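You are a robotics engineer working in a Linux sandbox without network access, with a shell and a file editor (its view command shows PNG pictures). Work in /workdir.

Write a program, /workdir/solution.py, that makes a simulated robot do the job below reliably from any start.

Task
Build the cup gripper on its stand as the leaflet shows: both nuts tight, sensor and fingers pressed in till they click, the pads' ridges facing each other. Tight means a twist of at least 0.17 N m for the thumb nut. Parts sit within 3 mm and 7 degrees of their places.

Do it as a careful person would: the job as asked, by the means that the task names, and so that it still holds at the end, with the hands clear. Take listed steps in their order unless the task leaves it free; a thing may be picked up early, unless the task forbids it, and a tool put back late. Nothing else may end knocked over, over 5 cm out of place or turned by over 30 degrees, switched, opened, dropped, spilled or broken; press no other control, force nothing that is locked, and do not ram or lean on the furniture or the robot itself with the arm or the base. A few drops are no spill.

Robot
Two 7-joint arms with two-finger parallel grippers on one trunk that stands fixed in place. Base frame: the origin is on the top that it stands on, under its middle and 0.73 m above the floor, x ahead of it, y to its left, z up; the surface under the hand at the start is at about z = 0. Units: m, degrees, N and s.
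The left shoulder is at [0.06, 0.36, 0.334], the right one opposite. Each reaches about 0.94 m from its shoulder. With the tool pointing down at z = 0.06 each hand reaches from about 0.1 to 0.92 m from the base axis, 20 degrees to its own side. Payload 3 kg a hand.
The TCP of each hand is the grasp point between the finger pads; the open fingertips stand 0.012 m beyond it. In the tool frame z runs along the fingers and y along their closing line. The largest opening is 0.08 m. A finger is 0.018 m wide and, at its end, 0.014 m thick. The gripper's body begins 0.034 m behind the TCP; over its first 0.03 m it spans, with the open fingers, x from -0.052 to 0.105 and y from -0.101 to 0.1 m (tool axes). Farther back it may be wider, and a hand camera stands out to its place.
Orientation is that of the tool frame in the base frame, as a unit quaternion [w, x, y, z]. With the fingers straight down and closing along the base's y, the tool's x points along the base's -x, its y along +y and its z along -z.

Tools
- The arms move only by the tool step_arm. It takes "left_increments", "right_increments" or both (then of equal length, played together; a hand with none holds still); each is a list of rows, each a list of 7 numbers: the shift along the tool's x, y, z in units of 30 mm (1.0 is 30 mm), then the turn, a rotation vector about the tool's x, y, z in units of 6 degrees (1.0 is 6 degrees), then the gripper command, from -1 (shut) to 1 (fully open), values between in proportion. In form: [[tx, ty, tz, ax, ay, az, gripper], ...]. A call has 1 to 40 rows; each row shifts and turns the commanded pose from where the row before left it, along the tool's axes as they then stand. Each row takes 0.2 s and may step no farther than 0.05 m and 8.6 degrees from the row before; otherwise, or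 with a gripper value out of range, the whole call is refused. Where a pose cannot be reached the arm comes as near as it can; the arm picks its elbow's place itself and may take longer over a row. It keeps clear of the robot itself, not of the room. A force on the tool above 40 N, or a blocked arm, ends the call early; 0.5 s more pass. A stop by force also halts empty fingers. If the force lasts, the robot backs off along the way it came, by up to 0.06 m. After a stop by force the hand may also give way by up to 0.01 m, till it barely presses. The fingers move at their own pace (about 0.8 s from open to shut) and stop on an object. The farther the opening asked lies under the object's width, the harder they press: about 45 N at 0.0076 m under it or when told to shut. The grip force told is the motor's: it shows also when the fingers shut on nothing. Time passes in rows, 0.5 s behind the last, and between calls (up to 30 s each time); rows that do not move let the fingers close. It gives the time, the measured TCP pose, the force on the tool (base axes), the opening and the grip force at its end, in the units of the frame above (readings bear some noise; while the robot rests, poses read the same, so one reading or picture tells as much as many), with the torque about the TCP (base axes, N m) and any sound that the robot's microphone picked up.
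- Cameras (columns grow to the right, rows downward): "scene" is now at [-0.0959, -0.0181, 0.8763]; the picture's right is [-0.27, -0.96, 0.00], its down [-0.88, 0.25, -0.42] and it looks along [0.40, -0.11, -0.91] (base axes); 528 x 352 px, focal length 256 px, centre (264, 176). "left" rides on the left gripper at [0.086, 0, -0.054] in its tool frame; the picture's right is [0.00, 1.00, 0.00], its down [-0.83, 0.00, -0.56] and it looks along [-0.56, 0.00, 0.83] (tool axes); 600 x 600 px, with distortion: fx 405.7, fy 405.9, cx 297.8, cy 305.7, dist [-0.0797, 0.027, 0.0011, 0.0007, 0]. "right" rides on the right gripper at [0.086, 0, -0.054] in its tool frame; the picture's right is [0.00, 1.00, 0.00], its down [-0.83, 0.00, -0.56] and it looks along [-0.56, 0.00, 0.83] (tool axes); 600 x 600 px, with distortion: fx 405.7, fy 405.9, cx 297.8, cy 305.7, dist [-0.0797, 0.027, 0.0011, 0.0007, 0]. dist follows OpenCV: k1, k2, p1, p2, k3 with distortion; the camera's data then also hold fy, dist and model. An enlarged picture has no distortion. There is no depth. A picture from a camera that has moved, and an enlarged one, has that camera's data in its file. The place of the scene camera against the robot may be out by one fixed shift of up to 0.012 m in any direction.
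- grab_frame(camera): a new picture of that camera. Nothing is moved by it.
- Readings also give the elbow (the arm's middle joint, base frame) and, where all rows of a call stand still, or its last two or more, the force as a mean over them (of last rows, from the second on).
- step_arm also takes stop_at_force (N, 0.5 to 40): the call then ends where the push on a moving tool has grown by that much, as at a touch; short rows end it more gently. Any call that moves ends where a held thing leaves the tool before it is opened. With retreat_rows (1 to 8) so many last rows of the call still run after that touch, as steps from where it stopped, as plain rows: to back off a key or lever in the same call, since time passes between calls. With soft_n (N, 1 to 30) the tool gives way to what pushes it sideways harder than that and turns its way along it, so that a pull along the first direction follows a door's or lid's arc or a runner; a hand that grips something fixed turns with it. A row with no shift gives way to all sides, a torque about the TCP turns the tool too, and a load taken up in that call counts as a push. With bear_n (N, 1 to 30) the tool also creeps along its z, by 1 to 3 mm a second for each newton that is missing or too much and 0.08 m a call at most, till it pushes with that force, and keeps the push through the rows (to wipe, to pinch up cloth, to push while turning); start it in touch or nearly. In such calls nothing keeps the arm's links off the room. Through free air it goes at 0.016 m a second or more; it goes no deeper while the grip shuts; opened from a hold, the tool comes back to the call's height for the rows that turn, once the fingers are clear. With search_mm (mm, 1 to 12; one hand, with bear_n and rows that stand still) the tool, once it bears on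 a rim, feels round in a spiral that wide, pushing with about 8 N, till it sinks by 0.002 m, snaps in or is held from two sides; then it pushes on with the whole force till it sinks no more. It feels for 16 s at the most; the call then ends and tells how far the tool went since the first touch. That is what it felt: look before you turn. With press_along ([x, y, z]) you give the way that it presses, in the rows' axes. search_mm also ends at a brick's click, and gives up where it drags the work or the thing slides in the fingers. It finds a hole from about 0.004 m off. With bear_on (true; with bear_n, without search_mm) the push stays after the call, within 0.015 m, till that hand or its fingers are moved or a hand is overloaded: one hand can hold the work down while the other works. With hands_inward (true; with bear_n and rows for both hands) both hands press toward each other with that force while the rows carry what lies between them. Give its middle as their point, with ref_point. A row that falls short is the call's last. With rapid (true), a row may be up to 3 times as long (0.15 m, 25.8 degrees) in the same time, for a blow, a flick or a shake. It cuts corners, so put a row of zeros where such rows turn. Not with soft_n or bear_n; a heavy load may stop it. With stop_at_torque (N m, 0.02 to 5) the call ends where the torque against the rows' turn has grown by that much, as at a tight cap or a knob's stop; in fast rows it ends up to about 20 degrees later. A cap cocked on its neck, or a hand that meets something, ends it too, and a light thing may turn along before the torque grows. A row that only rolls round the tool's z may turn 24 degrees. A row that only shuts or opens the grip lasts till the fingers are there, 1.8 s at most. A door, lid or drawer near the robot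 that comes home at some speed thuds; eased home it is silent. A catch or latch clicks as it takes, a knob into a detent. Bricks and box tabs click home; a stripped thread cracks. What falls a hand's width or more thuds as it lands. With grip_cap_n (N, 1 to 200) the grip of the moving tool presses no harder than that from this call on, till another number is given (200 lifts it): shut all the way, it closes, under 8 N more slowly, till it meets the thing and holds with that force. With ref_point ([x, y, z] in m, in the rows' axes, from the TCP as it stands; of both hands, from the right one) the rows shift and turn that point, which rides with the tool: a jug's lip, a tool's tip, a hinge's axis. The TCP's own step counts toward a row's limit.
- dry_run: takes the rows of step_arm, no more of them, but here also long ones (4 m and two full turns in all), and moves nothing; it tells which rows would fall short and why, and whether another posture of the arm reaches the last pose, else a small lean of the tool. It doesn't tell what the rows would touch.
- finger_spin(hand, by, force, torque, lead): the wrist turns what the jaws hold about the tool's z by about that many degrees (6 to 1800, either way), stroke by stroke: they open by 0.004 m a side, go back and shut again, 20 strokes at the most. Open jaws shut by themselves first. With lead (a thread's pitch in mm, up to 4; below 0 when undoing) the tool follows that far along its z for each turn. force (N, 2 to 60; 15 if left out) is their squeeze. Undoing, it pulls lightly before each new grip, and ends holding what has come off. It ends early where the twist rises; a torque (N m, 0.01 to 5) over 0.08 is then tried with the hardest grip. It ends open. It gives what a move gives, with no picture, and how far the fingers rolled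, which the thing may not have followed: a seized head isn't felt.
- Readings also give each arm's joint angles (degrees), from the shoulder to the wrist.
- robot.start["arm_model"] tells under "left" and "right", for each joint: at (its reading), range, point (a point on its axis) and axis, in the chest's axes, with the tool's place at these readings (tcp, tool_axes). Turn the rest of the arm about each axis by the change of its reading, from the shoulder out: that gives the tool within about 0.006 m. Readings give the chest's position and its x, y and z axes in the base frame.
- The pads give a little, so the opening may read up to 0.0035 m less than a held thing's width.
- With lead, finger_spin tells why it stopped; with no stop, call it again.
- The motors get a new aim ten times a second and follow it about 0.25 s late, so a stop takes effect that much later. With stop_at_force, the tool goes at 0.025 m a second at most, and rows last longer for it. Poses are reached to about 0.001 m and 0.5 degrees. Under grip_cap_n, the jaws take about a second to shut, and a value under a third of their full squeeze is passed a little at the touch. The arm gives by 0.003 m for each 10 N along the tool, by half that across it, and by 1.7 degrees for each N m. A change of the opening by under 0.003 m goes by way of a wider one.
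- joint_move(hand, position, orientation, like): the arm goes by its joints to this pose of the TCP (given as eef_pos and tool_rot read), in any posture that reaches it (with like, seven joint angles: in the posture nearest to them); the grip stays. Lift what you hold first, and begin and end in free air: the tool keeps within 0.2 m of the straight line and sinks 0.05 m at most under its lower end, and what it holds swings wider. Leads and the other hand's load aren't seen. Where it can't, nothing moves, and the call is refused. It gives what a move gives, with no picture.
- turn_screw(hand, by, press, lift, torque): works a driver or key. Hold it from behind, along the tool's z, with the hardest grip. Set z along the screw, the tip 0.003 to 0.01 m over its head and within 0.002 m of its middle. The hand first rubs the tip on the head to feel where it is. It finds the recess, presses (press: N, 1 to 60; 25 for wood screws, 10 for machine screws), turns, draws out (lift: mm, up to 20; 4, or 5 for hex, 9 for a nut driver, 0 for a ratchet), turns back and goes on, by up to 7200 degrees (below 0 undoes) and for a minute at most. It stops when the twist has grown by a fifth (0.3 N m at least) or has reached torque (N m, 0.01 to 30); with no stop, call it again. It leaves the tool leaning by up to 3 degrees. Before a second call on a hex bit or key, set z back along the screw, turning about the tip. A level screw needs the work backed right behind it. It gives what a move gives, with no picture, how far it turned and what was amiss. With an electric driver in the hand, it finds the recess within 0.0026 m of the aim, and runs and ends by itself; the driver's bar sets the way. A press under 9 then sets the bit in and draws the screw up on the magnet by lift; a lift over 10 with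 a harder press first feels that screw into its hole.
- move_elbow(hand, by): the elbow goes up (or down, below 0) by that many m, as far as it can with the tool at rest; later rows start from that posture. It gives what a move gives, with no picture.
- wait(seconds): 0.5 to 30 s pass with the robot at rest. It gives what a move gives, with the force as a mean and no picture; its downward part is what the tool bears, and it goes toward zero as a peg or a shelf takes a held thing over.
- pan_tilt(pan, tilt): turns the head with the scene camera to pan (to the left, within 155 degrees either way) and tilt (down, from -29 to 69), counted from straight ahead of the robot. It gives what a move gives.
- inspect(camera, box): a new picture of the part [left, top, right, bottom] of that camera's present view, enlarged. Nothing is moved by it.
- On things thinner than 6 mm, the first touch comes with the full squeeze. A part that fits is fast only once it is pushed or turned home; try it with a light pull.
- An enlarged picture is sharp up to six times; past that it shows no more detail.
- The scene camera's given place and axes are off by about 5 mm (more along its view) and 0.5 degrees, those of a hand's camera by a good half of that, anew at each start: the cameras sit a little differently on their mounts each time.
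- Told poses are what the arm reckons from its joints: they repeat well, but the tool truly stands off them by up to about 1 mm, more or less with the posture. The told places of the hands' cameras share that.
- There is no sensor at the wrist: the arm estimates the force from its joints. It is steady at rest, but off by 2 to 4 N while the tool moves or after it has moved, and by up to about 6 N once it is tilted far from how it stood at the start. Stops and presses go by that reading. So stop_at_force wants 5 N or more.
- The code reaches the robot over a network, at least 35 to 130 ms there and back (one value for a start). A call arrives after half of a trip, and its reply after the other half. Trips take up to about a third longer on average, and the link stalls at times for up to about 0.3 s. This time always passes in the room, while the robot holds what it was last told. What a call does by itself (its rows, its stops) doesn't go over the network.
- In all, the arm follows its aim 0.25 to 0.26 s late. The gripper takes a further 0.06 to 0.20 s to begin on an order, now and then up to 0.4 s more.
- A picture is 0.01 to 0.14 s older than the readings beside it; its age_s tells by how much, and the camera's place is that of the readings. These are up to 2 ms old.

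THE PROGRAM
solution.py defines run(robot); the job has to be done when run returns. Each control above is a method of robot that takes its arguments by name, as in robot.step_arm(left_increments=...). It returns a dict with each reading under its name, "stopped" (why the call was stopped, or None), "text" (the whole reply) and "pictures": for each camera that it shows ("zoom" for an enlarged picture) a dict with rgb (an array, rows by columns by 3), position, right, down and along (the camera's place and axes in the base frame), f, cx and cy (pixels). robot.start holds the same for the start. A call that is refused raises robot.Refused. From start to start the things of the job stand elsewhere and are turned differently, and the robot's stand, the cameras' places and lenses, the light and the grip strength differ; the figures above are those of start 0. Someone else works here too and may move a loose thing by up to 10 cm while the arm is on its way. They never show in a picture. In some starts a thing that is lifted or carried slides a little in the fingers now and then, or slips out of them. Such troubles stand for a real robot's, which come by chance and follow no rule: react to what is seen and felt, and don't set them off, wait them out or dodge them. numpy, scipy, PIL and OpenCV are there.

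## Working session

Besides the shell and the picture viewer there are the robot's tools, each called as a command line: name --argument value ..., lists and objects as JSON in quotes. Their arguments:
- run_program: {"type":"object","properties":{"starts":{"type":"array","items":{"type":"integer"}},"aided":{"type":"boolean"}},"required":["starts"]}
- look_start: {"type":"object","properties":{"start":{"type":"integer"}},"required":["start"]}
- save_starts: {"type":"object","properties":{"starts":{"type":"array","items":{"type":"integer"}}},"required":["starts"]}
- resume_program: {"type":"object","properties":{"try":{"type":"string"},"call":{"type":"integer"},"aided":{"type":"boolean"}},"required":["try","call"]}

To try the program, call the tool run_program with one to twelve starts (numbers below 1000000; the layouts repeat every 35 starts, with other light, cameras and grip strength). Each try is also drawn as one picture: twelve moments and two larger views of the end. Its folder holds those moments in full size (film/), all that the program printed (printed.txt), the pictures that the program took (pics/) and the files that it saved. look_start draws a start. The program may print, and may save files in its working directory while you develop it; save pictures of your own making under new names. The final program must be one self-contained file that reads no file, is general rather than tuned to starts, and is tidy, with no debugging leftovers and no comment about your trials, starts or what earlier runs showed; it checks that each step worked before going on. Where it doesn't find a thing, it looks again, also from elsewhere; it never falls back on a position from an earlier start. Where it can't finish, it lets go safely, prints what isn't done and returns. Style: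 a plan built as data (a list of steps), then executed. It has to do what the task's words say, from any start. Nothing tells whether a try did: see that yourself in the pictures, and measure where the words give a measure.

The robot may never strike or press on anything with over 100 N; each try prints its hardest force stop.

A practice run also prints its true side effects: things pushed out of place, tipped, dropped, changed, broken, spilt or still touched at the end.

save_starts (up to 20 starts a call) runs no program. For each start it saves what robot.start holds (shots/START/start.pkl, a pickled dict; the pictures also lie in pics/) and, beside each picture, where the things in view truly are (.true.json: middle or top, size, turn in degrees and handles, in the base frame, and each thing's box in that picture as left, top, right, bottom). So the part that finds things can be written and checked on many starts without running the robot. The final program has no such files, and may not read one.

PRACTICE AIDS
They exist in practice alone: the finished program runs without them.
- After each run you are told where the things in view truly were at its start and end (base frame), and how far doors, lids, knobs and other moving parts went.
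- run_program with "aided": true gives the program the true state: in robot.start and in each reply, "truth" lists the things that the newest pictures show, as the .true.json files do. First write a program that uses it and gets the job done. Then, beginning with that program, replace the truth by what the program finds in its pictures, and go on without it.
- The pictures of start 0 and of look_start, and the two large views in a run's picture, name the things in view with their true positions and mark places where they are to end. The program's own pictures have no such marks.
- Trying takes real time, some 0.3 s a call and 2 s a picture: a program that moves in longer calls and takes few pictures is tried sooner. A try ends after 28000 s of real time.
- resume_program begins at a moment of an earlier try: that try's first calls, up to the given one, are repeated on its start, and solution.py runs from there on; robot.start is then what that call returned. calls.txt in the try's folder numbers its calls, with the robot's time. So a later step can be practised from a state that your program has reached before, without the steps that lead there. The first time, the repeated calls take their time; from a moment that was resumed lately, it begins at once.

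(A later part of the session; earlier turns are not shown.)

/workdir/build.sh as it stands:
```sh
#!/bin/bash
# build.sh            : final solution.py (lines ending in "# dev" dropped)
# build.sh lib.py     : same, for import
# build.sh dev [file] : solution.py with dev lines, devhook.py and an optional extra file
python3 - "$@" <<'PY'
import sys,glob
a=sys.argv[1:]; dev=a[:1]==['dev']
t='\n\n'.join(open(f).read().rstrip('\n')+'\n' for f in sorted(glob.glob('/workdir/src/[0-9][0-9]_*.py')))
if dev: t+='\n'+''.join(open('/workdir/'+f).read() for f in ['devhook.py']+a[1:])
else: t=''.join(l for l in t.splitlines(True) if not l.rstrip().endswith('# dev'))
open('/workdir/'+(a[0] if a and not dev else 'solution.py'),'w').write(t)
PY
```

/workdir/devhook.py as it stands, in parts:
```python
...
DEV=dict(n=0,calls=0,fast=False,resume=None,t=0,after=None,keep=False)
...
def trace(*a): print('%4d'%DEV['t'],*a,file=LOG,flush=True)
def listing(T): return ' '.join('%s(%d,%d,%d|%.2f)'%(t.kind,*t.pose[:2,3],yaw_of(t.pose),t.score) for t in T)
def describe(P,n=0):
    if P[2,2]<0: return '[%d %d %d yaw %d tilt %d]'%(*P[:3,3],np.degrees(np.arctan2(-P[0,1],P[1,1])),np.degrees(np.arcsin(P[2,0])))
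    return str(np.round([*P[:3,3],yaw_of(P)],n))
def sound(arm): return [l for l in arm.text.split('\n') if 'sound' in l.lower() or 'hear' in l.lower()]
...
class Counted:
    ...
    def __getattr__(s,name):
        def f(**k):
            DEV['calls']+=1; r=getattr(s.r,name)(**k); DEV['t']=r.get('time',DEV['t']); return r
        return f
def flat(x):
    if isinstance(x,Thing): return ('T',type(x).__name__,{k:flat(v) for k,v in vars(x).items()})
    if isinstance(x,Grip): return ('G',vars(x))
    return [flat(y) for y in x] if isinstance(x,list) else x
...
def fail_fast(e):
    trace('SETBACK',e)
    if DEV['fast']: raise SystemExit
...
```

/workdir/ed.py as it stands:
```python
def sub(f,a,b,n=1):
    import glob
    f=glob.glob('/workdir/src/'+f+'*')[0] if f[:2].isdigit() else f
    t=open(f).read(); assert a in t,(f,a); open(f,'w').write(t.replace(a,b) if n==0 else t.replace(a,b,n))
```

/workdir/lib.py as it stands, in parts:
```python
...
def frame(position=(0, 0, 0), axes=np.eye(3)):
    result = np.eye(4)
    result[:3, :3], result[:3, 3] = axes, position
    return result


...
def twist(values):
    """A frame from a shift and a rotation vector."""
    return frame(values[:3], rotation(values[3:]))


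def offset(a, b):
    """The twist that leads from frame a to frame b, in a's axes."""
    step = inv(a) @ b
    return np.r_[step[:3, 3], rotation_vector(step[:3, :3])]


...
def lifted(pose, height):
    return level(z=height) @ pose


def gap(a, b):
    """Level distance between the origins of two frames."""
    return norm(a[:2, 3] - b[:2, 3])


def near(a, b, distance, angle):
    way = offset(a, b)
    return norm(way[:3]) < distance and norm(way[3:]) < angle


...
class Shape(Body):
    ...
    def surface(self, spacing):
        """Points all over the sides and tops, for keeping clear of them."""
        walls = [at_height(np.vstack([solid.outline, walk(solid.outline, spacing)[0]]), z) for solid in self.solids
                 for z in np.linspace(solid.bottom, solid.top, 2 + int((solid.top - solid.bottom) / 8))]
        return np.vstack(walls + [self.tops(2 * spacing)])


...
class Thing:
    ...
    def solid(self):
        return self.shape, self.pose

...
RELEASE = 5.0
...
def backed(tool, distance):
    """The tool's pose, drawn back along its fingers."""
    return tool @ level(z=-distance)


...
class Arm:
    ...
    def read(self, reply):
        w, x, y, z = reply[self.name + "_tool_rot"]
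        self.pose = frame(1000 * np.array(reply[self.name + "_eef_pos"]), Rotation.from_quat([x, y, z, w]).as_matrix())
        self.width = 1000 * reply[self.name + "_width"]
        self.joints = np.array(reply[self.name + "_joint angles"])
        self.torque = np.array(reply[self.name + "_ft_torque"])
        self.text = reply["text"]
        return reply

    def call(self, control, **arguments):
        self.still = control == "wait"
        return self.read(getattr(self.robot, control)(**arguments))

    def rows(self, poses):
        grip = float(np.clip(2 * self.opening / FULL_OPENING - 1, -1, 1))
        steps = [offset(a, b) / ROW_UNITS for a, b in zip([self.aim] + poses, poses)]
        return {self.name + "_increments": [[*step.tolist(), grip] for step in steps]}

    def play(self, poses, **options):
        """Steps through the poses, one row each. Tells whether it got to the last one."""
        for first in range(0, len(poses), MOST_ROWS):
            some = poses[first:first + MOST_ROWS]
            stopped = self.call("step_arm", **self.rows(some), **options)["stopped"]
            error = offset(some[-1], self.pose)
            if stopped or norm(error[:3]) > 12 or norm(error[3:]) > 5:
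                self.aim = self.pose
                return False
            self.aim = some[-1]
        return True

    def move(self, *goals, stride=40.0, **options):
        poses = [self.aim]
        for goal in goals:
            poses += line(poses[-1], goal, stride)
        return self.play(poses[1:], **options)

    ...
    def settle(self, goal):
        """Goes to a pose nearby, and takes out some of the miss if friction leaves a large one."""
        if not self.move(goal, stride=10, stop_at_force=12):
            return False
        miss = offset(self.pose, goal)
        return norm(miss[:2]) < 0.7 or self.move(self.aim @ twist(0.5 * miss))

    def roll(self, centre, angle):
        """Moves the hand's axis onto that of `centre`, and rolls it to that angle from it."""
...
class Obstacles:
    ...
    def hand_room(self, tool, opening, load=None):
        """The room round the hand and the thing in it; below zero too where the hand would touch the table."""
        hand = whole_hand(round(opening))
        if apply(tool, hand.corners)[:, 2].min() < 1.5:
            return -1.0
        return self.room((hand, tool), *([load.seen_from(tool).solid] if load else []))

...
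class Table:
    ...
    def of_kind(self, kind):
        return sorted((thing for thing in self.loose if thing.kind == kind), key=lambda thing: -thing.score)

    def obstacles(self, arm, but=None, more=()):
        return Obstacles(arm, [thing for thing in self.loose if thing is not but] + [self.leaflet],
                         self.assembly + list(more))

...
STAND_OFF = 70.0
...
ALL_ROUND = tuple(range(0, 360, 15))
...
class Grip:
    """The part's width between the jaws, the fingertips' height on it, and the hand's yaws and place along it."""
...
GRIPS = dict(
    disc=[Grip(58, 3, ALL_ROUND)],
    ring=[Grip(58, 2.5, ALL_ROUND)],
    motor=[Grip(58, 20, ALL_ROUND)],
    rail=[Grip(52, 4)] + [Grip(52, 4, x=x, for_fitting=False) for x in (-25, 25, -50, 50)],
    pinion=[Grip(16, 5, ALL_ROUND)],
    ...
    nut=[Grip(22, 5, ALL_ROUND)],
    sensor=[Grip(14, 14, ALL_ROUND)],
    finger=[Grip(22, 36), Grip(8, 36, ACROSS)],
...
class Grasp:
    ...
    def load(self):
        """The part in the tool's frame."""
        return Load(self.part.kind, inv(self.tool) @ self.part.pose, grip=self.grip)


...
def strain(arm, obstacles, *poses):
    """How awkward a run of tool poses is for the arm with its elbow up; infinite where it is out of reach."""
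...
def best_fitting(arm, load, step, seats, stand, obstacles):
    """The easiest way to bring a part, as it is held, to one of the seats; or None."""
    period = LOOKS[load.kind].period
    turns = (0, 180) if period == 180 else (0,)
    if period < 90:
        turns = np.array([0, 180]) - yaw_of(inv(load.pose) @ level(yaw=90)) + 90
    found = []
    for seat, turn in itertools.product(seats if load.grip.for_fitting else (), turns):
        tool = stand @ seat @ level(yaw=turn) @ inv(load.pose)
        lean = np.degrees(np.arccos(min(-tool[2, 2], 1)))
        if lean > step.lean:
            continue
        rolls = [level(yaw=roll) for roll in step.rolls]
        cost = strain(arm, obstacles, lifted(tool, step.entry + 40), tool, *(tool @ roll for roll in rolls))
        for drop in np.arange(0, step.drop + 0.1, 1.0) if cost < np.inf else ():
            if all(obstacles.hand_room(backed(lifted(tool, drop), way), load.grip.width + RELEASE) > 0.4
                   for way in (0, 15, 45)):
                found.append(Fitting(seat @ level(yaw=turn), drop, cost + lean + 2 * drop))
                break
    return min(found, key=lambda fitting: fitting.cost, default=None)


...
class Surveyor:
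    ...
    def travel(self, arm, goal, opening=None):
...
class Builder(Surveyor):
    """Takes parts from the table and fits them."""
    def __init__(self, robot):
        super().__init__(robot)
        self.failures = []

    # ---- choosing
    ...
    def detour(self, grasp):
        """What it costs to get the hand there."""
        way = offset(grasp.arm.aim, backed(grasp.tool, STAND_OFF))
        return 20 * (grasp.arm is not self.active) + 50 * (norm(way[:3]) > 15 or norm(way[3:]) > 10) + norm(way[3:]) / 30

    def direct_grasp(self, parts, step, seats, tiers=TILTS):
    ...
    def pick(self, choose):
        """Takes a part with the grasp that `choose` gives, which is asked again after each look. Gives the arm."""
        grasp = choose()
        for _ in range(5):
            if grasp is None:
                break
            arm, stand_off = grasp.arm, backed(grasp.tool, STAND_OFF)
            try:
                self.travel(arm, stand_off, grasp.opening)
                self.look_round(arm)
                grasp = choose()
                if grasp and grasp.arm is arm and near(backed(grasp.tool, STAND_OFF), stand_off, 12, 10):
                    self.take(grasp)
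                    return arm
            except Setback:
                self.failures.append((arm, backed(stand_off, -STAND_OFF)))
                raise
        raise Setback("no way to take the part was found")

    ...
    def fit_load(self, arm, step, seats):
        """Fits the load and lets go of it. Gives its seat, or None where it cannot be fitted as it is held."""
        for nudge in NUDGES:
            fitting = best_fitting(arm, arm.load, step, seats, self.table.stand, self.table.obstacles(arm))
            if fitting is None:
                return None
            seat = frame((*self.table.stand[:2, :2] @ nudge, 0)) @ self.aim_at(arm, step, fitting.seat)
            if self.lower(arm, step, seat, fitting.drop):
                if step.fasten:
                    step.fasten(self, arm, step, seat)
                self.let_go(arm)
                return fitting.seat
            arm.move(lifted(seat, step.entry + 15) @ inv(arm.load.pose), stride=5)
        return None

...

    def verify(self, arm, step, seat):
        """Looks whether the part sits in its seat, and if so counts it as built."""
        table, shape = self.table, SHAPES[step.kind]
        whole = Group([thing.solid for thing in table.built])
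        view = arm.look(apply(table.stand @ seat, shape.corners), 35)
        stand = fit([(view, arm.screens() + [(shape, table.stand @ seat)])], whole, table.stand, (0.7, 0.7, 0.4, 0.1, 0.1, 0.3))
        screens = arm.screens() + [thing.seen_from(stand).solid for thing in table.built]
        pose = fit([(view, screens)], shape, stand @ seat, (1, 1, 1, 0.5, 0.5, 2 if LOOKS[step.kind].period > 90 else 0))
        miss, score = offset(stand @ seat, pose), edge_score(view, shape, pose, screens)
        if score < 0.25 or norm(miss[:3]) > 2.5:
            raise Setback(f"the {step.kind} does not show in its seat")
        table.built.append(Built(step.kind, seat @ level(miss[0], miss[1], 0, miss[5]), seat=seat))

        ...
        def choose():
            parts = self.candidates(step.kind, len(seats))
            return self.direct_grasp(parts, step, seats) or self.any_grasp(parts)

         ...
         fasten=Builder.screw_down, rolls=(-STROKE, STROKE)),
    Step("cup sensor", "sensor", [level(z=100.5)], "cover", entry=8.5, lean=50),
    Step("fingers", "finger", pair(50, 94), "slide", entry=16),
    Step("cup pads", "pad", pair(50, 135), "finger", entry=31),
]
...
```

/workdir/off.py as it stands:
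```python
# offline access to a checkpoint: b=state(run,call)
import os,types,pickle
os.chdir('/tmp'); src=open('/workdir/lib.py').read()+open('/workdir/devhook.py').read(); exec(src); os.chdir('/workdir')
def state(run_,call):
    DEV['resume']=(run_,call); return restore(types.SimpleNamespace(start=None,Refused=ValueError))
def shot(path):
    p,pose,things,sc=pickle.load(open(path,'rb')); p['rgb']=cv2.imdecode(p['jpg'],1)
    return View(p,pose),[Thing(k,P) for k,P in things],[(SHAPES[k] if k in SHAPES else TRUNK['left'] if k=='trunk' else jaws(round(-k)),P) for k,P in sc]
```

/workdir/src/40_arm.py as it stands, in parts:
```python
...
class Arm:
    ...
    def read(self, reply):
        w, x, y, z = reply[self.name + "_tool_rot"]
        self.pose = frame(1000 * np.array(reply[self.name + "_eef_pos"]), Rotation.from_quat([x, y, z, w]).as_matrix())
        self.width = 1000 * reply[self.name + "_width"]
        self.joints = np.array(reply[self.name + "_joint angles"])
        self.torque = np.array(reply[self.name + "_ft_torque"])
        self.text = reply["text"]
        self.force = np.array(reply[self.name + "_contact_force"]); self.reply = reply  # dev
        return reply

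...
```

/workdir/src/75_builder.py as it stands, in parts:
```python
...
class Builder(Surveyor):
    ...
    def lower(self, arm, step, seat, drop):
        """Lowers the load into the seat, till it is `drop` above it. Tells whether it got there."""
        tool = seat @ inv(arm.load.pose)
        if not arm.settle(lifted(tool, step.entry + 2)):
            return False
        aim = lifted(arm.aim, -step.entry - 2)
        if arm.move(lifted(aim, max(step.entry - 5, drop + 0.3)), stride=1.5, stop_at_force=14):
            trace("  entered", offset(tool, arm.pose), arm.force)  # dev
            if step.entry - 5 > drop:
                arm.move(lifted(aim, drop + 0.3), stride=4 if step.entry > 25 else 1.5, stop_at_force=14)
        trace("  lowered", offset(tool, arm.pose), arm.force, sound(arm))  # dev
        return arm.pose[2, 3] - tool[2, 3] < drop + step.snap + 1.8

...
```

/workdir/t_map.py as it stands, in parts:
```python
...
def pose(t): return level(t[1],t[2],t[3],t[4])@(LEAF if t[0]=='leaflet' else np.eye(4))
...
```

View /workdir/v/a.png

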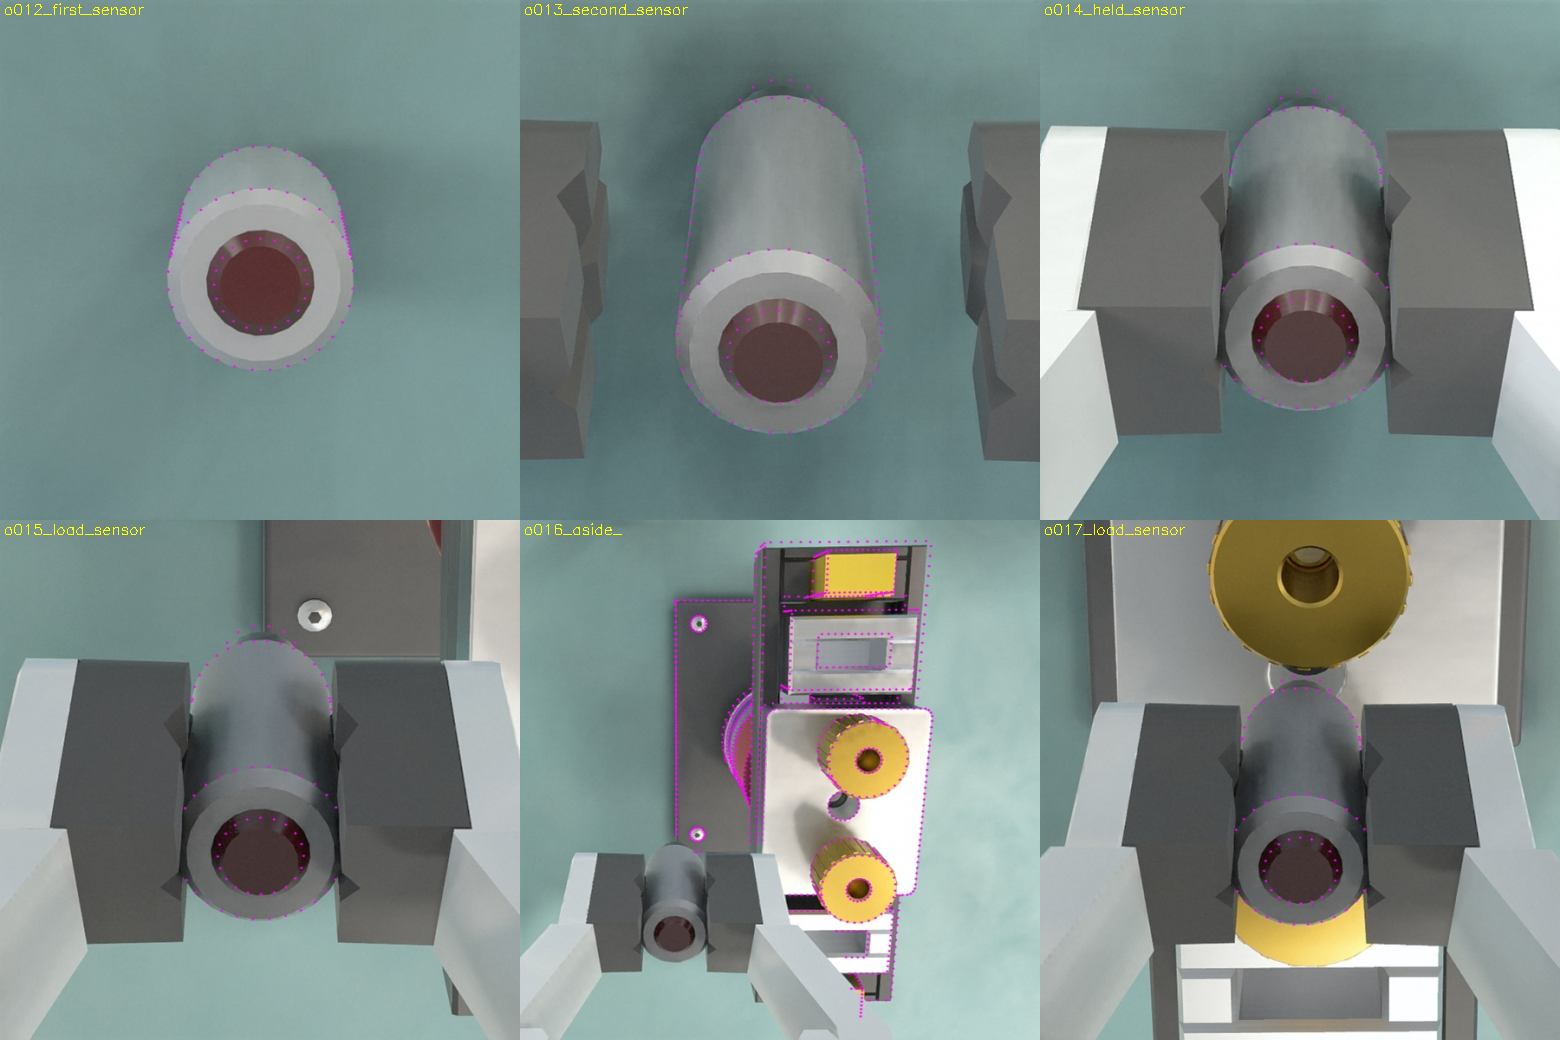

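```bash
cd /workdir && python3 - <<'E'
from ed import sub
sub('60','''            if all(obstacles.hand_room(backed(lifted(tool, drop), way), load.grip.width + RELEASE) > 0.4
                   for way in (0, 15, 45)):''','''            if all(obstacles.hand_room(backed(lifted(tool, drop), way), load.grip.width + slack) > 0.4
                   for way, slack in ((0, -1), (0, RELEASE), (15, RELEASE), (45, RELEASE))):''')
sub('60','sensor=[Grip(14, 14, ALL_ROUND)],','sensor=[Grip(14, 14, ALL_ROUND), Grip(14, 21, ALL_ROUND)],')
sub('10','2 + int((solid.top - solid.bottom) / 8))]','2 + int((solid.top - solid.bottom) / (2 * spacing)))]')
sub('75','''        self.failures = []
''','''        self.failures, self.intent = [], None
''')
sub('75','''        """What it costs to get the hand there."""
        way = offset(grasp.arm.aim, backed(grasp.tool, STAND_OFF))
        return 20 * (grasp.arm is not self.active) + 50 * (norm(way[:3]) > 15 or norm(way[3:]) > 10) + norm(way[3:]) / 30
''','''        """What it costs to get the hand there, and to give up the grasp that it has come for."""
        turn = norm(offset(grasp.arm.aim, grasp.tool)[3:])
        return 20 * (grasp.arm is not self.active) + 50 * (not self.is_intended(grasp)) + turn / 30

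    def is_intended(self, grasp):
        return self.intent is not None and grasp.arm is self.intent.arm and near(grasp.tool, self.intent.tool, 12, 10)
''')
sub('75','''        grasp = choose()
        for _ in range(5):
            if grasp is None:
                break
            arm, stand_off = grasp.arm, backed(grasp.tool, STAND_OFF)
''','''        self.intent = None
        grasp = choose()
        for _ in range(5):
            if grasp is None:
                break
            arm, self.intent = grasp.arm, grasp
''')
sub('75','self.travel(arm, stand_off, grasp.opening)','self.travel(arm, backed(grasp.tool, STAND_OFF), grasp.opening)')
sub('75','if grasp and grasp.arm is arm and near(backed(grasp.tool, STAND_OFF), stand_off, 12, 10):','if grasp and self.is_intended(grasp):')
sub('75','self.failures.append((arm, backed(stand_off, -STAND_OFF)))','self.failures.append((arm, self.intent.tool))')
sub('75','''    def verify(''','''    def press_home(self, arm, step, seat):
        start, tool = arm.aim, seat @ inv(arm.load.pose)
        for depth in range(1, 12):
            arm.move(lifted(start, -depth))
            trace("  press", depth, (arm.pose[:3, 3] - tool[:3, 3]), arm.force)  # dev
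            if arm.force[2] > 30:
                break
        arm.move(lifted(arm.aim, arm.pose[2, 3] - arm.aim[2, 3]), stride=2)

    def verify(''')
sub('75','''            arm.move(lifted(seat, step.entry + 15)''','''            fail_fast("not lowered")  # dev
            arm.move(lifted(seat, step.entry + 15)''')
sub('80','entry=8.5, lean=50)','entry=8.5, snap=4, lean=50, fasten=Builder.press_home)')
sub('80','"slide", entry=16)','"slide", entry=16, snap=4, fasten=Builder.press_home)')
sub('80','"finger", entry=31)','"finger", entry=31, snap=8, fasten=Builder.press_home)')
sub('devhook.py',"DEV['t']=r.get('time',DEV['t']); return r","""DEV['t']=r.get('time',DEV['t'])
            extra={k:v for k,v in r.items() if not k.startswith(('left_','right_','chest','head')) and k not in('stopped','text','time','pictures','truth')}
            if extra: trace('   EXTRA',name,extra)
            elif name!='dry_run' and any(w in r.get('text','') for w in ('click','thud','crack')): trace('   TEXT',r['text'][:150],r['text'][-150:])
            return r""")
E
cat > x.py <<'E'
DEV.update(fast=True,keep=True,resume=('022_start0',856))
E
./build.sh dev x.py
```

```text
(no output)
```

resume_program --try "022_start0" --call 856

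```text
start 0: the program ran to its end; ended at 1088 s after 29 calls; force stops 0; side effects: grip sensor is still touched; picture: runs/023_start0/film.png
truly, at the start (base frame, m): adapter disc middle [0.175, 0.194, 0.006], turned 123.0 degrees; light ring middle [0.119, -0.137, 0.005], turned -163.0 degrees; motor block middle [0.263, 0.143, 0.024], turned -89.0 degrees; rail housing middle [0.371, 0.05, 0.009], turned -68.0 degrees; cover plate middle [0.368, 0.192, 0.005], turned -87.0 degrees; toothed slide middle [0.348, -0.486, 0.011], turned 99.0 degrees; end stop middle [0.454, 0.116, 0.011], turned -168.0 degrees; toothed slide middle [0.254, -0.212, 0.011], turned -82.0 degrees; end stop middle [0.495, 0.157, 0.011], turned -41.0 degrees; cup pad middle [0.317, -0.329, 0.017], turned 147.0 degrees; thumb nut middle [0.451, -0.126, 0.008], turned 8.0 degrees; gripper finger middle [0.426, -0.29, 0.048], turned -80.0 degrees; thumb nut middle [0.488, -0.027, 0.008], turned -160.0 degrees; gripper finger middle [0.448, -0.412, 0.048], turned -80.0 degrees; leaflet middle [0.662, -0.052, 0.133], turned -95.0 degrees; parts holder middle [0.437, -0.351, 0.012], turned -80.0 degrees
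truly, at the end (base frame, m): motor block middle [0.36, -0.15, 0.074], turned 90.0 degrees; rail housing middle [0.36, -0.149, 0.089], turned -89.0 degrees; cover plate middle [0.36, -0.15, 0.103], turned -90.0 degrees; pinion middle [0.36, -0.15, 0.093], turned 166.0 degrees; toothed slide middle [0.36, -0.134, 0.099], turned 91.0 degrees; end stop middle [0.361, -0.222, 0.099], turned -89.0 degrees; cup pad middle [0.073, -0.479, 0.017], turned 161.0 degrees; toothed slide middle [0.361, -0.165, 0.099], turned -89.0 degrees; end stop middle [0.359, -0.076, 0.099], turned -89.0 degrees; cup pad middle [0.317, -0.329, 0.017], turned 147.0 degrees; thumb nut middle [0.36, -0.13, 0.116], turned -172.0 degrees; gripper finger middle [0.426, -0.29, 0.048], turned -80.0 degrees; thumb nut middle [0.36, -0.17, 0.116], turned -93.0 degrees; gripper finger middle [0.448, -0.412, 0.048], turned -80.0 degrees; cup sensor middle [0.361, -0.148, 0.124], turned -111.0 degrees; parts holder middle [0.437, -0.351, 0.012], turned -80.0 degrees
```

```bash
cd /workdir; grep -v '  #' runs/023_start0/log.txt | grep -v '  load' | cut -c1-200 | head -110
```

```text
   0 == checkpoint sensor call 856
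   0 grasp right sensor(239,-468,0|0.75) [241 -469 34 yaw -30 tilt 36] 0 28.0 48
   0    EXTRA dry_run {'every row is in reach': ''}
1056    EXTRA step_arm {"left joints allow a turn about the tool's z of": [260.0, -120.0]}
1056    EXTRA dry_run {'every row is in reach': ''}
1059    EXTRA step_arm {"right joints allow a turn about the tool's z of": [120.0, -200.0]}
1060    EXTRA inspect {'0.94 times; it has an f, cx and cy of its own': ''}
1060    EXTRA inspect {'5.98 times; it has an f, cx and cy of its own': ''}
1065    EXTRA step_arm {"right joints allow a turn about the tool's z of": [120.0, -200.0]}
1067    EXTRA step_arm {"right joints allow a turn about the tool's z of": [160.0, -210.0]}
1068    EXTRA step_arm {"right joints allow a turn about the tool's z of": [130.0, -210.0]}
1069    EXTRA inspect {'4.62 times; it has an f, cx and cy of its own': ''}
1071    EXTRA step_arm {"right joints allow a turn about the tool's z of": [130.0, -210.0]}
1072    EXTRA inspect {'4.16 times; it has an f, cx and cy of its own': ''}
1072   took 0.91 12 [-0.46 -0.19 -0.11 -0.  ] shut [ 0.41  0.79 -0.  ] w 12.6 held [ 0.85 -0.38 -1.49 -0.11  0.17  0.3 ] bias [-0.09  0.05  0.08  0.13  0.19  0.  ] 0.86
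1073    EXTRA step_arm {"right joints allow a turn about the tool's z of": [160.0, -210.0]}
1074    EXTRA step_arm {"right joints allow a turn about the tool's z of": [120.0, -200.0]}
1074   fitting [  0.   0. 100.  30.] 0.0 36
1074    EXTRA dry_run {'every row is in reach': ''}
1079    EXTRA step_arm {"right joints allow a turn about the tool's z of": [140.0, -180.0]}
1081    EXTRA inspect {'3.77 times; it has an f, cx and cy of its own': ''}
1081    EXTRA inspect {'1.38 times; it has an f, cx and cy of its own': ''}
1082    EXTRA step_arm {"right joints allow a turn about the tool's z of": [140.0, -180.0]}
1083    EXTRA step_arm {"right joints allow a turn about the tool's z of": [140.0, -180.0]}
1084    EXTRA inspect {'3.30 times; it has an f, cx and cy of its own': ''}
1084   aim stand [ 360.56 -149.23   -0.23   90.03] base [-0.01  0.13 -0.13]
1085    EXTRA step_arm {"right joints allow a turn about the tool's z of": [140.0, -180.0]}
1085    miss [-0.33  0.75  1.44  0.04  0.16 -0.2 ]
1086    EXTRA step_arm {"right joints allow a turn about the tool's z of": [140.0, -180.0]}
1088    EXTRA step_arm {"right joints allow a turn about the tool's z of": [140.0, -180.0], 'stopped in row 5 (right hand)': "the force on the tool changed by as much as was asked; the commanded pose 
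1088    stop right stopped in row 5 (right hand): the force on the tool changed by as much as was asked; the commanded pose now l [ 2.06 -0.61 -5.35 -0.07 -0.24  0.29]
1088   lowered [ 3.91 -0.22 -7.48 -0.04 -0.16  0.2 ] [-0.9 -0.5  2.1] []
1088 SETBACK not lowered
1088 end 885
```

```bash
cd /workdir
python3 - <<'E'
from ed import sub
sub('40','''            self.aim = some[-1]
        return True
''','''            moved, self.aim = norm(some[-1][:3, 3] - self.aim[:3, 3]), some[-1]
            trace("   # err", self.name, round(moved), self.pose[:3, 3] - self.aim[:3, 3], self.force)  # dev
            if moved > 5 and norm(self.force) < 4.5:
                self.aim = frame(0.4 * (self.pose[:3, 3] - self.aim[:3, 3])) @ self.aim
        return True

    def bear_down(self, force, **options):
        """Presses straight down with that force, and eases off."""
        self.call("step_arm", **self.rows([self.aim] * 8), bear_n=force, press_along=(-self.aim[2, :3]).tolist(), **options)
        trace("   bore", force, self.pose[:3, 3] - self.aim[:3, 3], self.force, self.text.split("time:")[0][:300])  # dev
        self.aim = self.pose
''')
sub('40','''        """Steps through the poses, one row each. Tells whether it got to the last one."""''','''        """Steps through the poses, one row each. Tells whether it got to the last one.

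        Rows only add up, so `aim` is drawn toward where the hand arrives in free air, lest it drift."""''')
sub('40','''        self.torque = np.array(reply[self.name + "_ft_torque"])
''','''        self.force, self.torque = np.array(reply[self.name + "_contact_force"]), np.array(reply[self.name + "_ft_torque"])
''')
sub('40','''        self.force = np.array(reply[self.name + "_contact_force"]); self.reply = reply  # dev
''','''        self.reply = reply  # dev
''')
sub('40','''        miss = offset(self.pose, goal)
        trace("   miss", miss)  # dev
        return norm(miss[:2]) < 0.7 or self.move(self.aim @ twist(0.5 * miss))
''','''        trace("   miss", self.pose[:3, 3] - goal[:3, 3])  # dev
        return gap(self.pose, goal) < 0.6 or self.move(goal)
''')
sub('75','''            trace("  entered", offset(tool, arm.pose), arm.force)  # dev
''','''            trace("  entered", arm.pose[:3, 3] - tool[:3, 3], arm.force)  # dev
''')
sub('75','''        trace("  lowered", offset(tool, arm.pose), arm.force, sound(arm))  # dev
''','''        trace("  lowered", arm.pose[:3, 3] - tool[:3, 3], arm.force)  # dev
        if arm.pose[2, 3] - tool[2, 3] > max(step.entry - 3, drop + step.snap + 1.8):
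            arm.bear_down(10, search_mm=3)
            trace("  searched", arm.pose[:3, 3] - tool[:3, 3], arm.force)  # dev
''')
sub('devhook.py',"if not k.startswith(('left_','right_','chest','head')) and","if not k.startswith(('left','right','chest','head','every row','stopped')) and 'times;' not in k and")
E
./build.sh dev x.py; cat x.py
```

```text
DEV.update(fast=True,keep=True,resume=('022_start0',856))
```

resume_program --try "022_start0" --call 856

```text
start 0: the program ran to its end; ended at 1261 s after 188 calls; force stops 0; side effects: none; picture: runs/024_start0/film.png
truly, at the start (base frame, m): adapter disc middle [0.175, 0.194, 0.006], turned 123.0 degrees; light ring middle [0.119, -0.137, 0.005], turned -163.0 degrees; motor block middle [0.263, 0.143, 0.024], turned -89.0 degrees; rail housing middle [0.371, 0.05, 0.009], turned -68.0 degrees; cover plate middle [0.368, 0.192, 0.005], turned -87.0 degrees; toothed slide middle [0.348, -0.486, 0.011], turned 99.0 degrees; end stop middle [0.454, 0.116, 0.011], turned -168.0 degrees; toothed slide middle [0.254, -0.212, 0.011], turned -82.0 degrees; end stop middle [0.495, 0.157, 0.011], turned -41.0 degrees; cup pad middle [0.317, -0.329, 0.017], turned 147.0 degrees; thumb nut middle [0.451, -0.126, 0.008], turned 8.0 degrees; gripper finger middle [0.426, -0.29, 0.048], turned -80.0 degrees; thumb nut middle [0.488, -0.027, 0.008], turned -160.0 degrees; gripper finger middle [0.448, -0.412, 0.048], turned -80.0 degrees; leaflet middle [0.662, -0.052, 0.133], turned -95.0 degrees; parts holder middle [0.437, -0.351, 0.012], turned -80.0 degrees
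truly, at the end (base frame, m): motor block middle [0.36, -0.15, 0.074], turned 90.0 degrees; rail housing middle [0.36, -0.149, 0.089], turned -89.0 degrees; cover plate middle [0.36, -0.15, 0.103], turned -90.0 degrees; toothed slide middle [0.361, -0.135, 0.099], turned 91.0 degrees; end stop middle [0.361, -0.222, 0.099], turned -89.0 degrees; cup pad middle [0.073, -0.479, 0.017], turned 161.0 degrees; toothed slide middle [0.361, -0.166, 0.099], turned -89.0 degrees; end stop middle [0.359, -0.076, 0.099], turned -89.0 degrees; cup pad middle [0.36, -0.104, 0.155], turned 90.0 degrees; thumb nut middle [0.36, -0.13, 0.116], turned -172.0 degrees; gripper finger middle [0.361, -0.2, 0.132], turned -90.0 degrees; thumb nut middle [0.36, -0.17, 0.116], turned -93.0 degrees; gripper finger middle [0.36, -0.101, 0.132], turned -90.0 degrees; cup sensor middle [0.36, -0.15, 0.117], turned -111.0 degrees; parts holder middle [0.437, -0.351, 0.012], turned -80.0 degrees; leaflet middle [0.662, -0.052, 0.133], turned -95.0 degrees
cup pads: no way to take the part was found
```

```bash
cd /workdir; d=$(ls -d runs/* | tail -1); echo $d; grep -v '  #' $d/log.txt | grep -v '  load' | cut -c1-330 | head -110
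```

```text
runs/024_start0
   0 == checkpoint sensor call 856
   0 grasp right sensor(239,-468,0|0.75) [241 -469 34 yaw -30 tilt 36] 0 28.0 48
1071   took 0.88 12 [-0.23 -0.18 -0.08 -0.  ] shut [ 0.46  0.81 -0.  ] w 12.4 held [ 0.05  0.21 -0.47 -0.04  0.04  0.25] bias [-0.08  0.03  0.06  0.09  0.19  0.  ] 0.87
1073   fitting [  0.   0. 100.  30.] 0.0 36
1083   aim stand [ 360.57 -149.27   -0.15   90.1 ] base [-0.04  0.05 -0.17]
1084    miss [ 0.54 -0.59  0.37]
1087   entered [ 0.14 -0.39  3.57] [-1.  -0.6 -0.5]
1088    EXTRA step_arm {'heard': 'snap'}
1088   lowered [-0.46 -0.59  0.37] [-3.5 -1.2  1.5]
1089 == checkpoint lowered call 887
1090   press 1 [-0.46 -0.59  0.37] [-5.5 -3.7  4.6]
1091   press 2 [-0.46 -0.59  0.37] [-6.4 -4.5  9.1]
1091   press 3 [-0.36 -0.49  0.37] [-6.9 -5.4 12.1]
1092   press 4 [-0.36 -0.49  0.37] [-7.8 -6.3 15.4]
1093   press 5 [-0.36 -0.49  0.37] [-8.2 -7.1 18.6]
1094   press 6 [-0.36 -0.49  0.37] [-9.  -8.1 22.2]
1094   press 7 [-0.36 -0.39  0.37] [-9.9 -9.  25.5]
1095   press 8 [-0.36 -0.39  0.37] [-10.3 -10.   28.9]
1096   press 9 [-0.36 -0.39  0.37] [-10.9 -10.8  32.2]
1102   seat [-0.12 -0.03  0.07 -0.   -0.    0.  ] 0.61 stand [ 0.13  0.31 -0.04 -0.   -0.02 -0.2 ]
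1102 == checkpoint finger call 902
1102 grasp right finger(448,-412,99|0.48) [448 -412 59 yaw 99 tilt 0] 0 36.0 7
1117   took 0.44 12 [ 0.23  0.01 -0.38  0.06] shut [ 0.72  0.03 -0.08] w 21.2 held [ 0.96  0.1  -0.15  0.19  0.31  0.14] bias [-0.06 -0.   -0.04 -0.01  0.13  0.  ] 0.71
1120   fitting [50.  0. 94. -0.] 0.0 4
1127   aim stand [ 360.27 -149.09   -0.15   90.15] base [ 0.13 -0.07  0.21]
1129    miss [-0.21 -0.44 -0.18]
1130   entered [ 0.29 -0.24 11.02] [ 0.2  0.9 -0.2]
1132    EXTRA step_arm {'heard': 'snap'}
1132   lowered [-0.11  0.06  1.12] [-1.6  0.1  1.8]
1133 == checkpoint lowered call 930
1134   press 1 [-0.11  0.06  1.12] [-1.5  0.3  1.6]
1135   press 2 [-0.11  0.16  1.12] [-1.9 -0.9  5. ]
1135   press 3 [-0.01  0.26  1.12] [-2.6 -1.7  8.1]
1136   press 4 [-0.01  0.26  1.02] [-3.7  0.2 10.6]
1137   press 5 [-0.01  0.26  1.02] [-4.6 -0.4 13.4]
1138   press 6 [0.09 0.26 1.02] [-5.5 -1.1 16.3]
1138   press 7 [0.09 0.36 1.02] [-6.5 -1.9 19.2]
1139   press 8 [0.09 0.36 1.02] [-7.3 -2.9 21.8]
1140   press 9 [0.09 0.46 1.02] [-8.3 -3.5 24.7]
1141   press 10 [0.19 0.56 1.02] [-9.2 -4.7 27.2]
1141   press 11 [0.09 0.76 1.02] [-9.9 -5.4 30.2]
1148   seat [-0.49 -0.1   0.36  0.07 -0.12 -0.48] 0.73 stand [-0.12 -0.17  0.02 -0.01 -0.01 -0.01]
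1148 == checkpoint finger call 947
1148 grasp right finger(426,-289,99|0.46) [426 -289 60 yaw 99 tilt 0] 0 36.0 11
1160   took 0.73 12 [ 0.26  0.07 -0.41 -0.23] shut [-0.03  0.24 -0.05] w 21.2 held [-0.    0.1  -0.51  0.09  0.07 -0.09] bias [ 0.21  0.02 -0.14  0.02 -0.01 -0.01] 0.69
1163   fitting [-50.   0.  94.   0.] 0.0 13
1169   aim stand [ 360.6  -148.75   -0.19   90.  ] base [ 0.36 -0.28  0.13]
1170    miss [0.26 0.07 0.34]
1172   entered [ 0.06  0.27 11.24] [ 0.4  0.5 -0.5]
1174    EXTRA step_arm {'heard': 'snap'}
1174   lowered [0.16 0.17 1.44] [-0.7 -0.8  2.9]
1175 == checkpoint lowered call 975
1176   press 1 [0.16 0.17 1.34] [-2.  -1.   5.9]
1177   press 2 [0.16 0.17 1.34] [-3.1 -1.7  9.6]
1177   press 3 [0.26 0.17 1.34] [-4.2 -2.3 12. ]
1178   press 4 [0.26 0.17 1.34] [-3.7 -2.  11.9]
1179   press 5 [0.36 0.27 1.34] [-4.5 -2.6 15.1]
1180   press 6 [0.46 0.27 1.34] [-5.4 -3.3 18.2]
1180   press 7 [0.56 0.27 1.34] [-6.2 -3.6 20.9]
1181   press 8 [0.66 0.37 1.34] [-7.3 -4.1 23.5]
1182   press 9 [0.66 0.37 1.34] [-8.4 -4.6 26.4]
1183   press 10 [0.66 0.37 1.24] [-9.1 -5.2 29.1]
1183   press 11 [0.66 0.47 1.24] [-10.   -5.7  31.8]
1190   seat [ 0.04 -1.06  0.48  0.12  0.17  0.03] 0.75 stand [-0.05 -0.1  -0.14 -0.01  0.01  0.12]
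1190 == checkpoint pad call 992
1190 grasp right pad(314,-326,-33|0.73) [315 -328 26 yaw -63 tilt 45] -30 60.18802153517006 85
1202 grasp left pad(314,-326,-33|0.85) [315 -327 24 yaw -33 tilt 12] 0 45.0 21
1231   took 0.95 12 [ 0.08 -0.04 -0.03  0.18] shut [ 1.19  1.04 -0.21] w 30.8 held [ 1.26 -0.29 -0.35 -0.18 -0.17 -0.02] bias [ 0.1   0.1  -0.33  0.08  0.35  0.  ] 0.74
1233   fitting [ 50.   0. 135. 180.] 0.0 12
1241   aim stand [ 359.84 -149.44   -0.08   90.23] base [-0.28  0.07 -0.  ]
1242    miss [-0.2   0.22 -0.02]
1243   entered [-0.3  -0.08 25.48] [0.4 1.8 1.4]
1245   lowered [-0.1  -0.78  2.38] [-0.7  2.5  7. ]
1246 == checkpoint lowered call 1027
1247   press 1 [-0.   -0.88  2.28] [-1.8  1.3  8.7]
1248   press 2 [ 0.1  -0.98  2.28] [-2.6  2.1 12. ]
1249   press 3 [ 0.2  -1.08  2.28] [-3.1  2.9 14.4]
1249   press 4 [ 0.1  -1.18  2.28] [-1.1  4.2 16.5]
1250   press 5 [ 0.4  -1.18  2.08] [-2.8  4.6 17.6]
1251   press 6 [ 0.4  -1.38  2.08] [-1.9  5.5 19.6]
1252   press 7 [ 0.4  -1.38  2.08] [-2.2  3.7 21.6]
1252   press 8 [ 0.4  -1.48  2.08] [-2.2  4.6 23.6]
1253   press 9 [ 0.5  -1.58  1.98] [-2.5  5.3 25.6]
1254   press 10 [ 0.6  -1.58  1.98] [-2.8  6.5 27.5]
1254    stop left time: 1254.9
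left_eef_pos: [0.3604, -0.1007, 0.1619]
left_tool_rot: [-0.067, 0.703, 0.704, 0.071]
left_contact [  0.81   0.61 -12.76  -0.24   0.02  -0.24]
1254   press 11 [ 0.6  -1.68  1.98] [-2.9  7.4 30.3]
1258    stop left time: 1258.9
left_eef_pos: [0.3593, -0.1023, 0.1634]
left_tool_rot: [-0.067, 0.703, 0.704, 0.071]
left_contact [-1.28 -1.09 13.21  0.   -0.    0.  ]
1261   seat [ 0.37  0.28  1.12  0.03 -0.01 -0.04] 0.82 stand [-0.25 -0.13 -0.07 -0.01 -0.01 -0.04]
1261 == checkpoint pad call 1044
1261 SETBACK no way to take the part was found
1261 end 1044
```

```bash
cd /workdir
./build.sh lib.py; cat t_plan.py; export OMP_NUM_THREADS=1; python3 -c "
from off import *
for call in (992,1044):
  b=state('024_start0',call); print(listing(b.table.loose))
part=b.table.of_kind('pad')[0]
for arm in b.arms:
  ob=b.table.obstacles(arm,part)
  for grip in GRIPS['pad']:
    for yaw in grip.yaws:
      for skew in (-30,0,30):
        row=[]
        for tilt in (-22,-12,0,12,24,36,45):
          tool=grip.tool(part.pose,yaw+skew,tilt); s=strain(arm,ob,tool,backed(tool,80))
          row.append('  -     ' if s==np.inf else '%3d/%4.1f'%(s,min(ob.hand_room(backed(tool,w),grip.width+10) for w in (0,20,45,70))))
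        if any('/' in r for r in row): print(arm.name,describe(tool),*row)
"
```

```text
from dev import *
from lib import *
import pickle,sys,time,types
LAY=pickle.load(open('v/layouts.pkl','rb')); ST=pickle.load(open('v/stands.pkl','rb'))
ORDER='disc ring motor rail pinion slide stop cover nut sensor finger pad holder notebook leaflet'.split()
rb=types.SimpleNamespace(start=pickle.load(open('shots/0/start.pkl','rb'))); arms=[Arm(rb,n) for n in('left','right')]
LEAF=frame(axes=np.array([[0,0,1.],[1,0,0],[0,1,0]]))
def pose(t): return level(t[1],t[2],t[3],t[4])@(LEAF if t[0]=='leaflet' else np.eye(4))
for s in range(int(sys.argv[1]),35,2):
    out=[]; t0=time.time(); TH=[Thing(t[0],pose(t)) for t in LAY[s] if not t[5]]
    for t in TH:
        if t.kind not in GRIPS: continue
        k=ORDER.index(t.kind); res=[]
        for late in (1,0):
            loose=[o for o in TH if o is not t and (ORDER.index(o.kind)>=k or not late) and not (t.kind=='finger' and o.kind=='holder')]
            fixed=[Thing('stand',ST[s])]+[Thing(n,ST[s]@level(z=z)) for n,z in (('motor',50),('rail',80)) if late and k>ORDER.index(n)]
            ob={a:Obstacles(a,loose,fixed) for a in arms}
            g=next((( tilt,min(G,key=lambda g:g.cost)) for tilt in TILTS for G in [list(grasps(arms,t,ob,tilt))] if G),None)
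            if g: break
        if not g or not late or g[0] not in (0,12,24): out.append('%s(%d,%d)%s'%(t.kind,*t.pose[:2,3],'NONE' if not g else '%s%d%s'%('' if late else 'early',g[0],g[1].arm.name[0])))
    print(s,' '.join(out),round(time.time()-t0),flush=True)
holder(437,-354,99|0.52) pad(314,-326,-33|0.73) pad(70,-477,-19|0.78) notebook(658,321,102|0.40) pad(307,-304,43|0.33)
holder(436,-349,100|0.52) pad(70,-477,-19|0.78) notebook(658,321,102|0.40)
```

```bash
cd /workdir && export OMP_NUM_THREADS=1; cat gt.py | head -40; python3 -c "
import pickle,numpy as np
LAY=pickle.load(open('v/layouts.pkl','rb'))
for s in range(35):
    L=LAY[s]; from collections import Counter
    c=Counter(t[0] for t in L); need=dict(disc=1,ring=1,motor=1,rail=1,pinion=1,slide=2,stop=2,cover=1,nut=2,sensor=1,finger=2,pad=2)
    miss={k:v-c[k] for k,v in need.items() if c[k]!=v}
    near=['%s(%d,%d,%d)r%d'%(t[0],t[1],t[2],t[4],r) for t in L for r in [min(np.hypot(t[1]-60,t[2]-y) for y in (360,-360))] if r<215]
    print(s,miss,*near)
"
```

```text
# ground truth of the 35 layouts as (kind, x, y, z, yaw, tilt)
import pickle,glob,json,numpy as np
NAMES={'adapter disc':'disc','light ring':'ring','motor block':'motor','rail housing':'rail','cover plate':'cover','toothed slide':'slide','end stop':'stop','cup pad':'pad','thumb nut':'nut','gripper finger':'finger','cup sensor':'sensor','pinion':'pinion','parts holder':'holder','leaflet':'leaflet','notebook':'notebook'}
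def conv(t):
    k=NAMES[t['name']]; x,y,z=1000*np.array(t['centre']); yaw=t['yaw']; c,s=np.cos(np.radians(yaw)),np.sin(np.radians(yaw))
    if k=='slide': x,y,yaw=x+34*c,y+34*s,yaw+180
    if k=='pad': x,y,yaw=x+3.3*c,y+3.3*s,yaw+180
    return (k,x,y,1000*t['foot_top_z'][0],yaw,t['tilt'])
def survey(s): return pickle.load(open(glob.glob('/workdir/runs/0[01][089]_start%d/survey.pkl'%s)[0],'rb'))
def layout(s):
    T=list(survey(s)[1])
    for f in glob.glob('/workdir/shots/%d/pics/*.true.json'%s): T+=json.load(open(f))['things']
    out=[]
    for t in map(conv,T):
        if not any(o[0]==t[0] and np.hypot(o[1]-t[1],o[2]-t[2])<8 for o in out): out.append(t)
    return out
if __name__=='__main__':
    L={s:layout(s) for s in range(35)}; pickle.dump(L,open('v/layouts.pkl','wb'))
    for t in L[0]: print(t[0],np.round(t[1:]))
    print([(s,len(L[s])) for s in L if len(L[s])!=20])
0 {'pad': 1} disc(175,194,123)r201 sensor(239,-469,130)r209
1 {}
2 {} slide(237,-296,281)r188 stop(136,211,-1)r167
3 {} motor(249,383,37)r190
4 {} disc(260,334,-90)r201 slide(142,-190,190)r188 slide(270,-377,57)r211
5 {'stop': 1} ring(211,285,-7)r168
6 {} stop(233,461,-115)r200 pad(175,-275,89)r143 nut(115,-233,37)r138
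7 {} motor(238,320,34)r182
8 {} motor(218,373,78)r158 nut(154,-192,-112)r192
9 {} disc(191,258,-157)r166 pinion(114,170,-10)r197
10 {} nut(273,-354,43)r213 stop(169,274,-76)r138 stop(165,221,28)r174
11 {} disc(248,323,-139)r191 pad(202,-350,174)r142
12 {} rail(215,253,-109)r188 pad(201,-220,160)r198
13 {} slide(95,-150,189)r212
14 {} motor(135,230,171)r150 pad(99,-200,121)r164
15 {'stop': 1} disc(130,219,-120)r157
16 {} motor(221,307,144)r169
17 {} disc(237,307,-167)r184 pad(251,-313,340)r197 slide(142,-224,110)r158
18 {} nut(198,-200,72)r211
19 {} cover(165,224,61)r171 ring(170,439,71)r135
20 {} rail(170,200,-157)r194 slide(99,-204,39)r160 pad(255,-296,348)r205 pad(221,-443,45)r181
21 {} disc(150,183,50)r198 motor(273,338,60)r214 stop(58,191,-120)r169 sensor(266,-318,159)r210
22 {'sensor': 1} motor(254,294,-91)r204
23 {} ring(199,255,108)r174 slide(165,-189,213)r200
24 {} disc(89,155,80)r207 slide(194,-269,139)r162 nut(219,272,165)r181 ring(215,507,-54)r213
25 {} motor(84,157,41)r204 stop(252,365,-155)r192 nut(60,-186,75)r174
26 {} motor(200,236,55)r187 pad(199,-350,153)r140 pinion(252,418,-145)r200 stop(105,236,173)r131 nut(200,-198,-151)r214
27 {'stop': 1}
28 {'stop': 1} disc(160,207,-69)r182
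29 {} ring(145,244,-29)r143 pad(164,-244,198)r155
30 {} stop(218,267,-46)r183
31 {} disc(117,227,13)r144
32 {} ring(207,370,-101)r147 motor(125,195,-62)r177 pad(227,-295,149)r179
33 {'sensor': 1} motor(217,366,-10)r157
34 {} motor(227,345,-18)r167 pad(246,-326,192)r189
```

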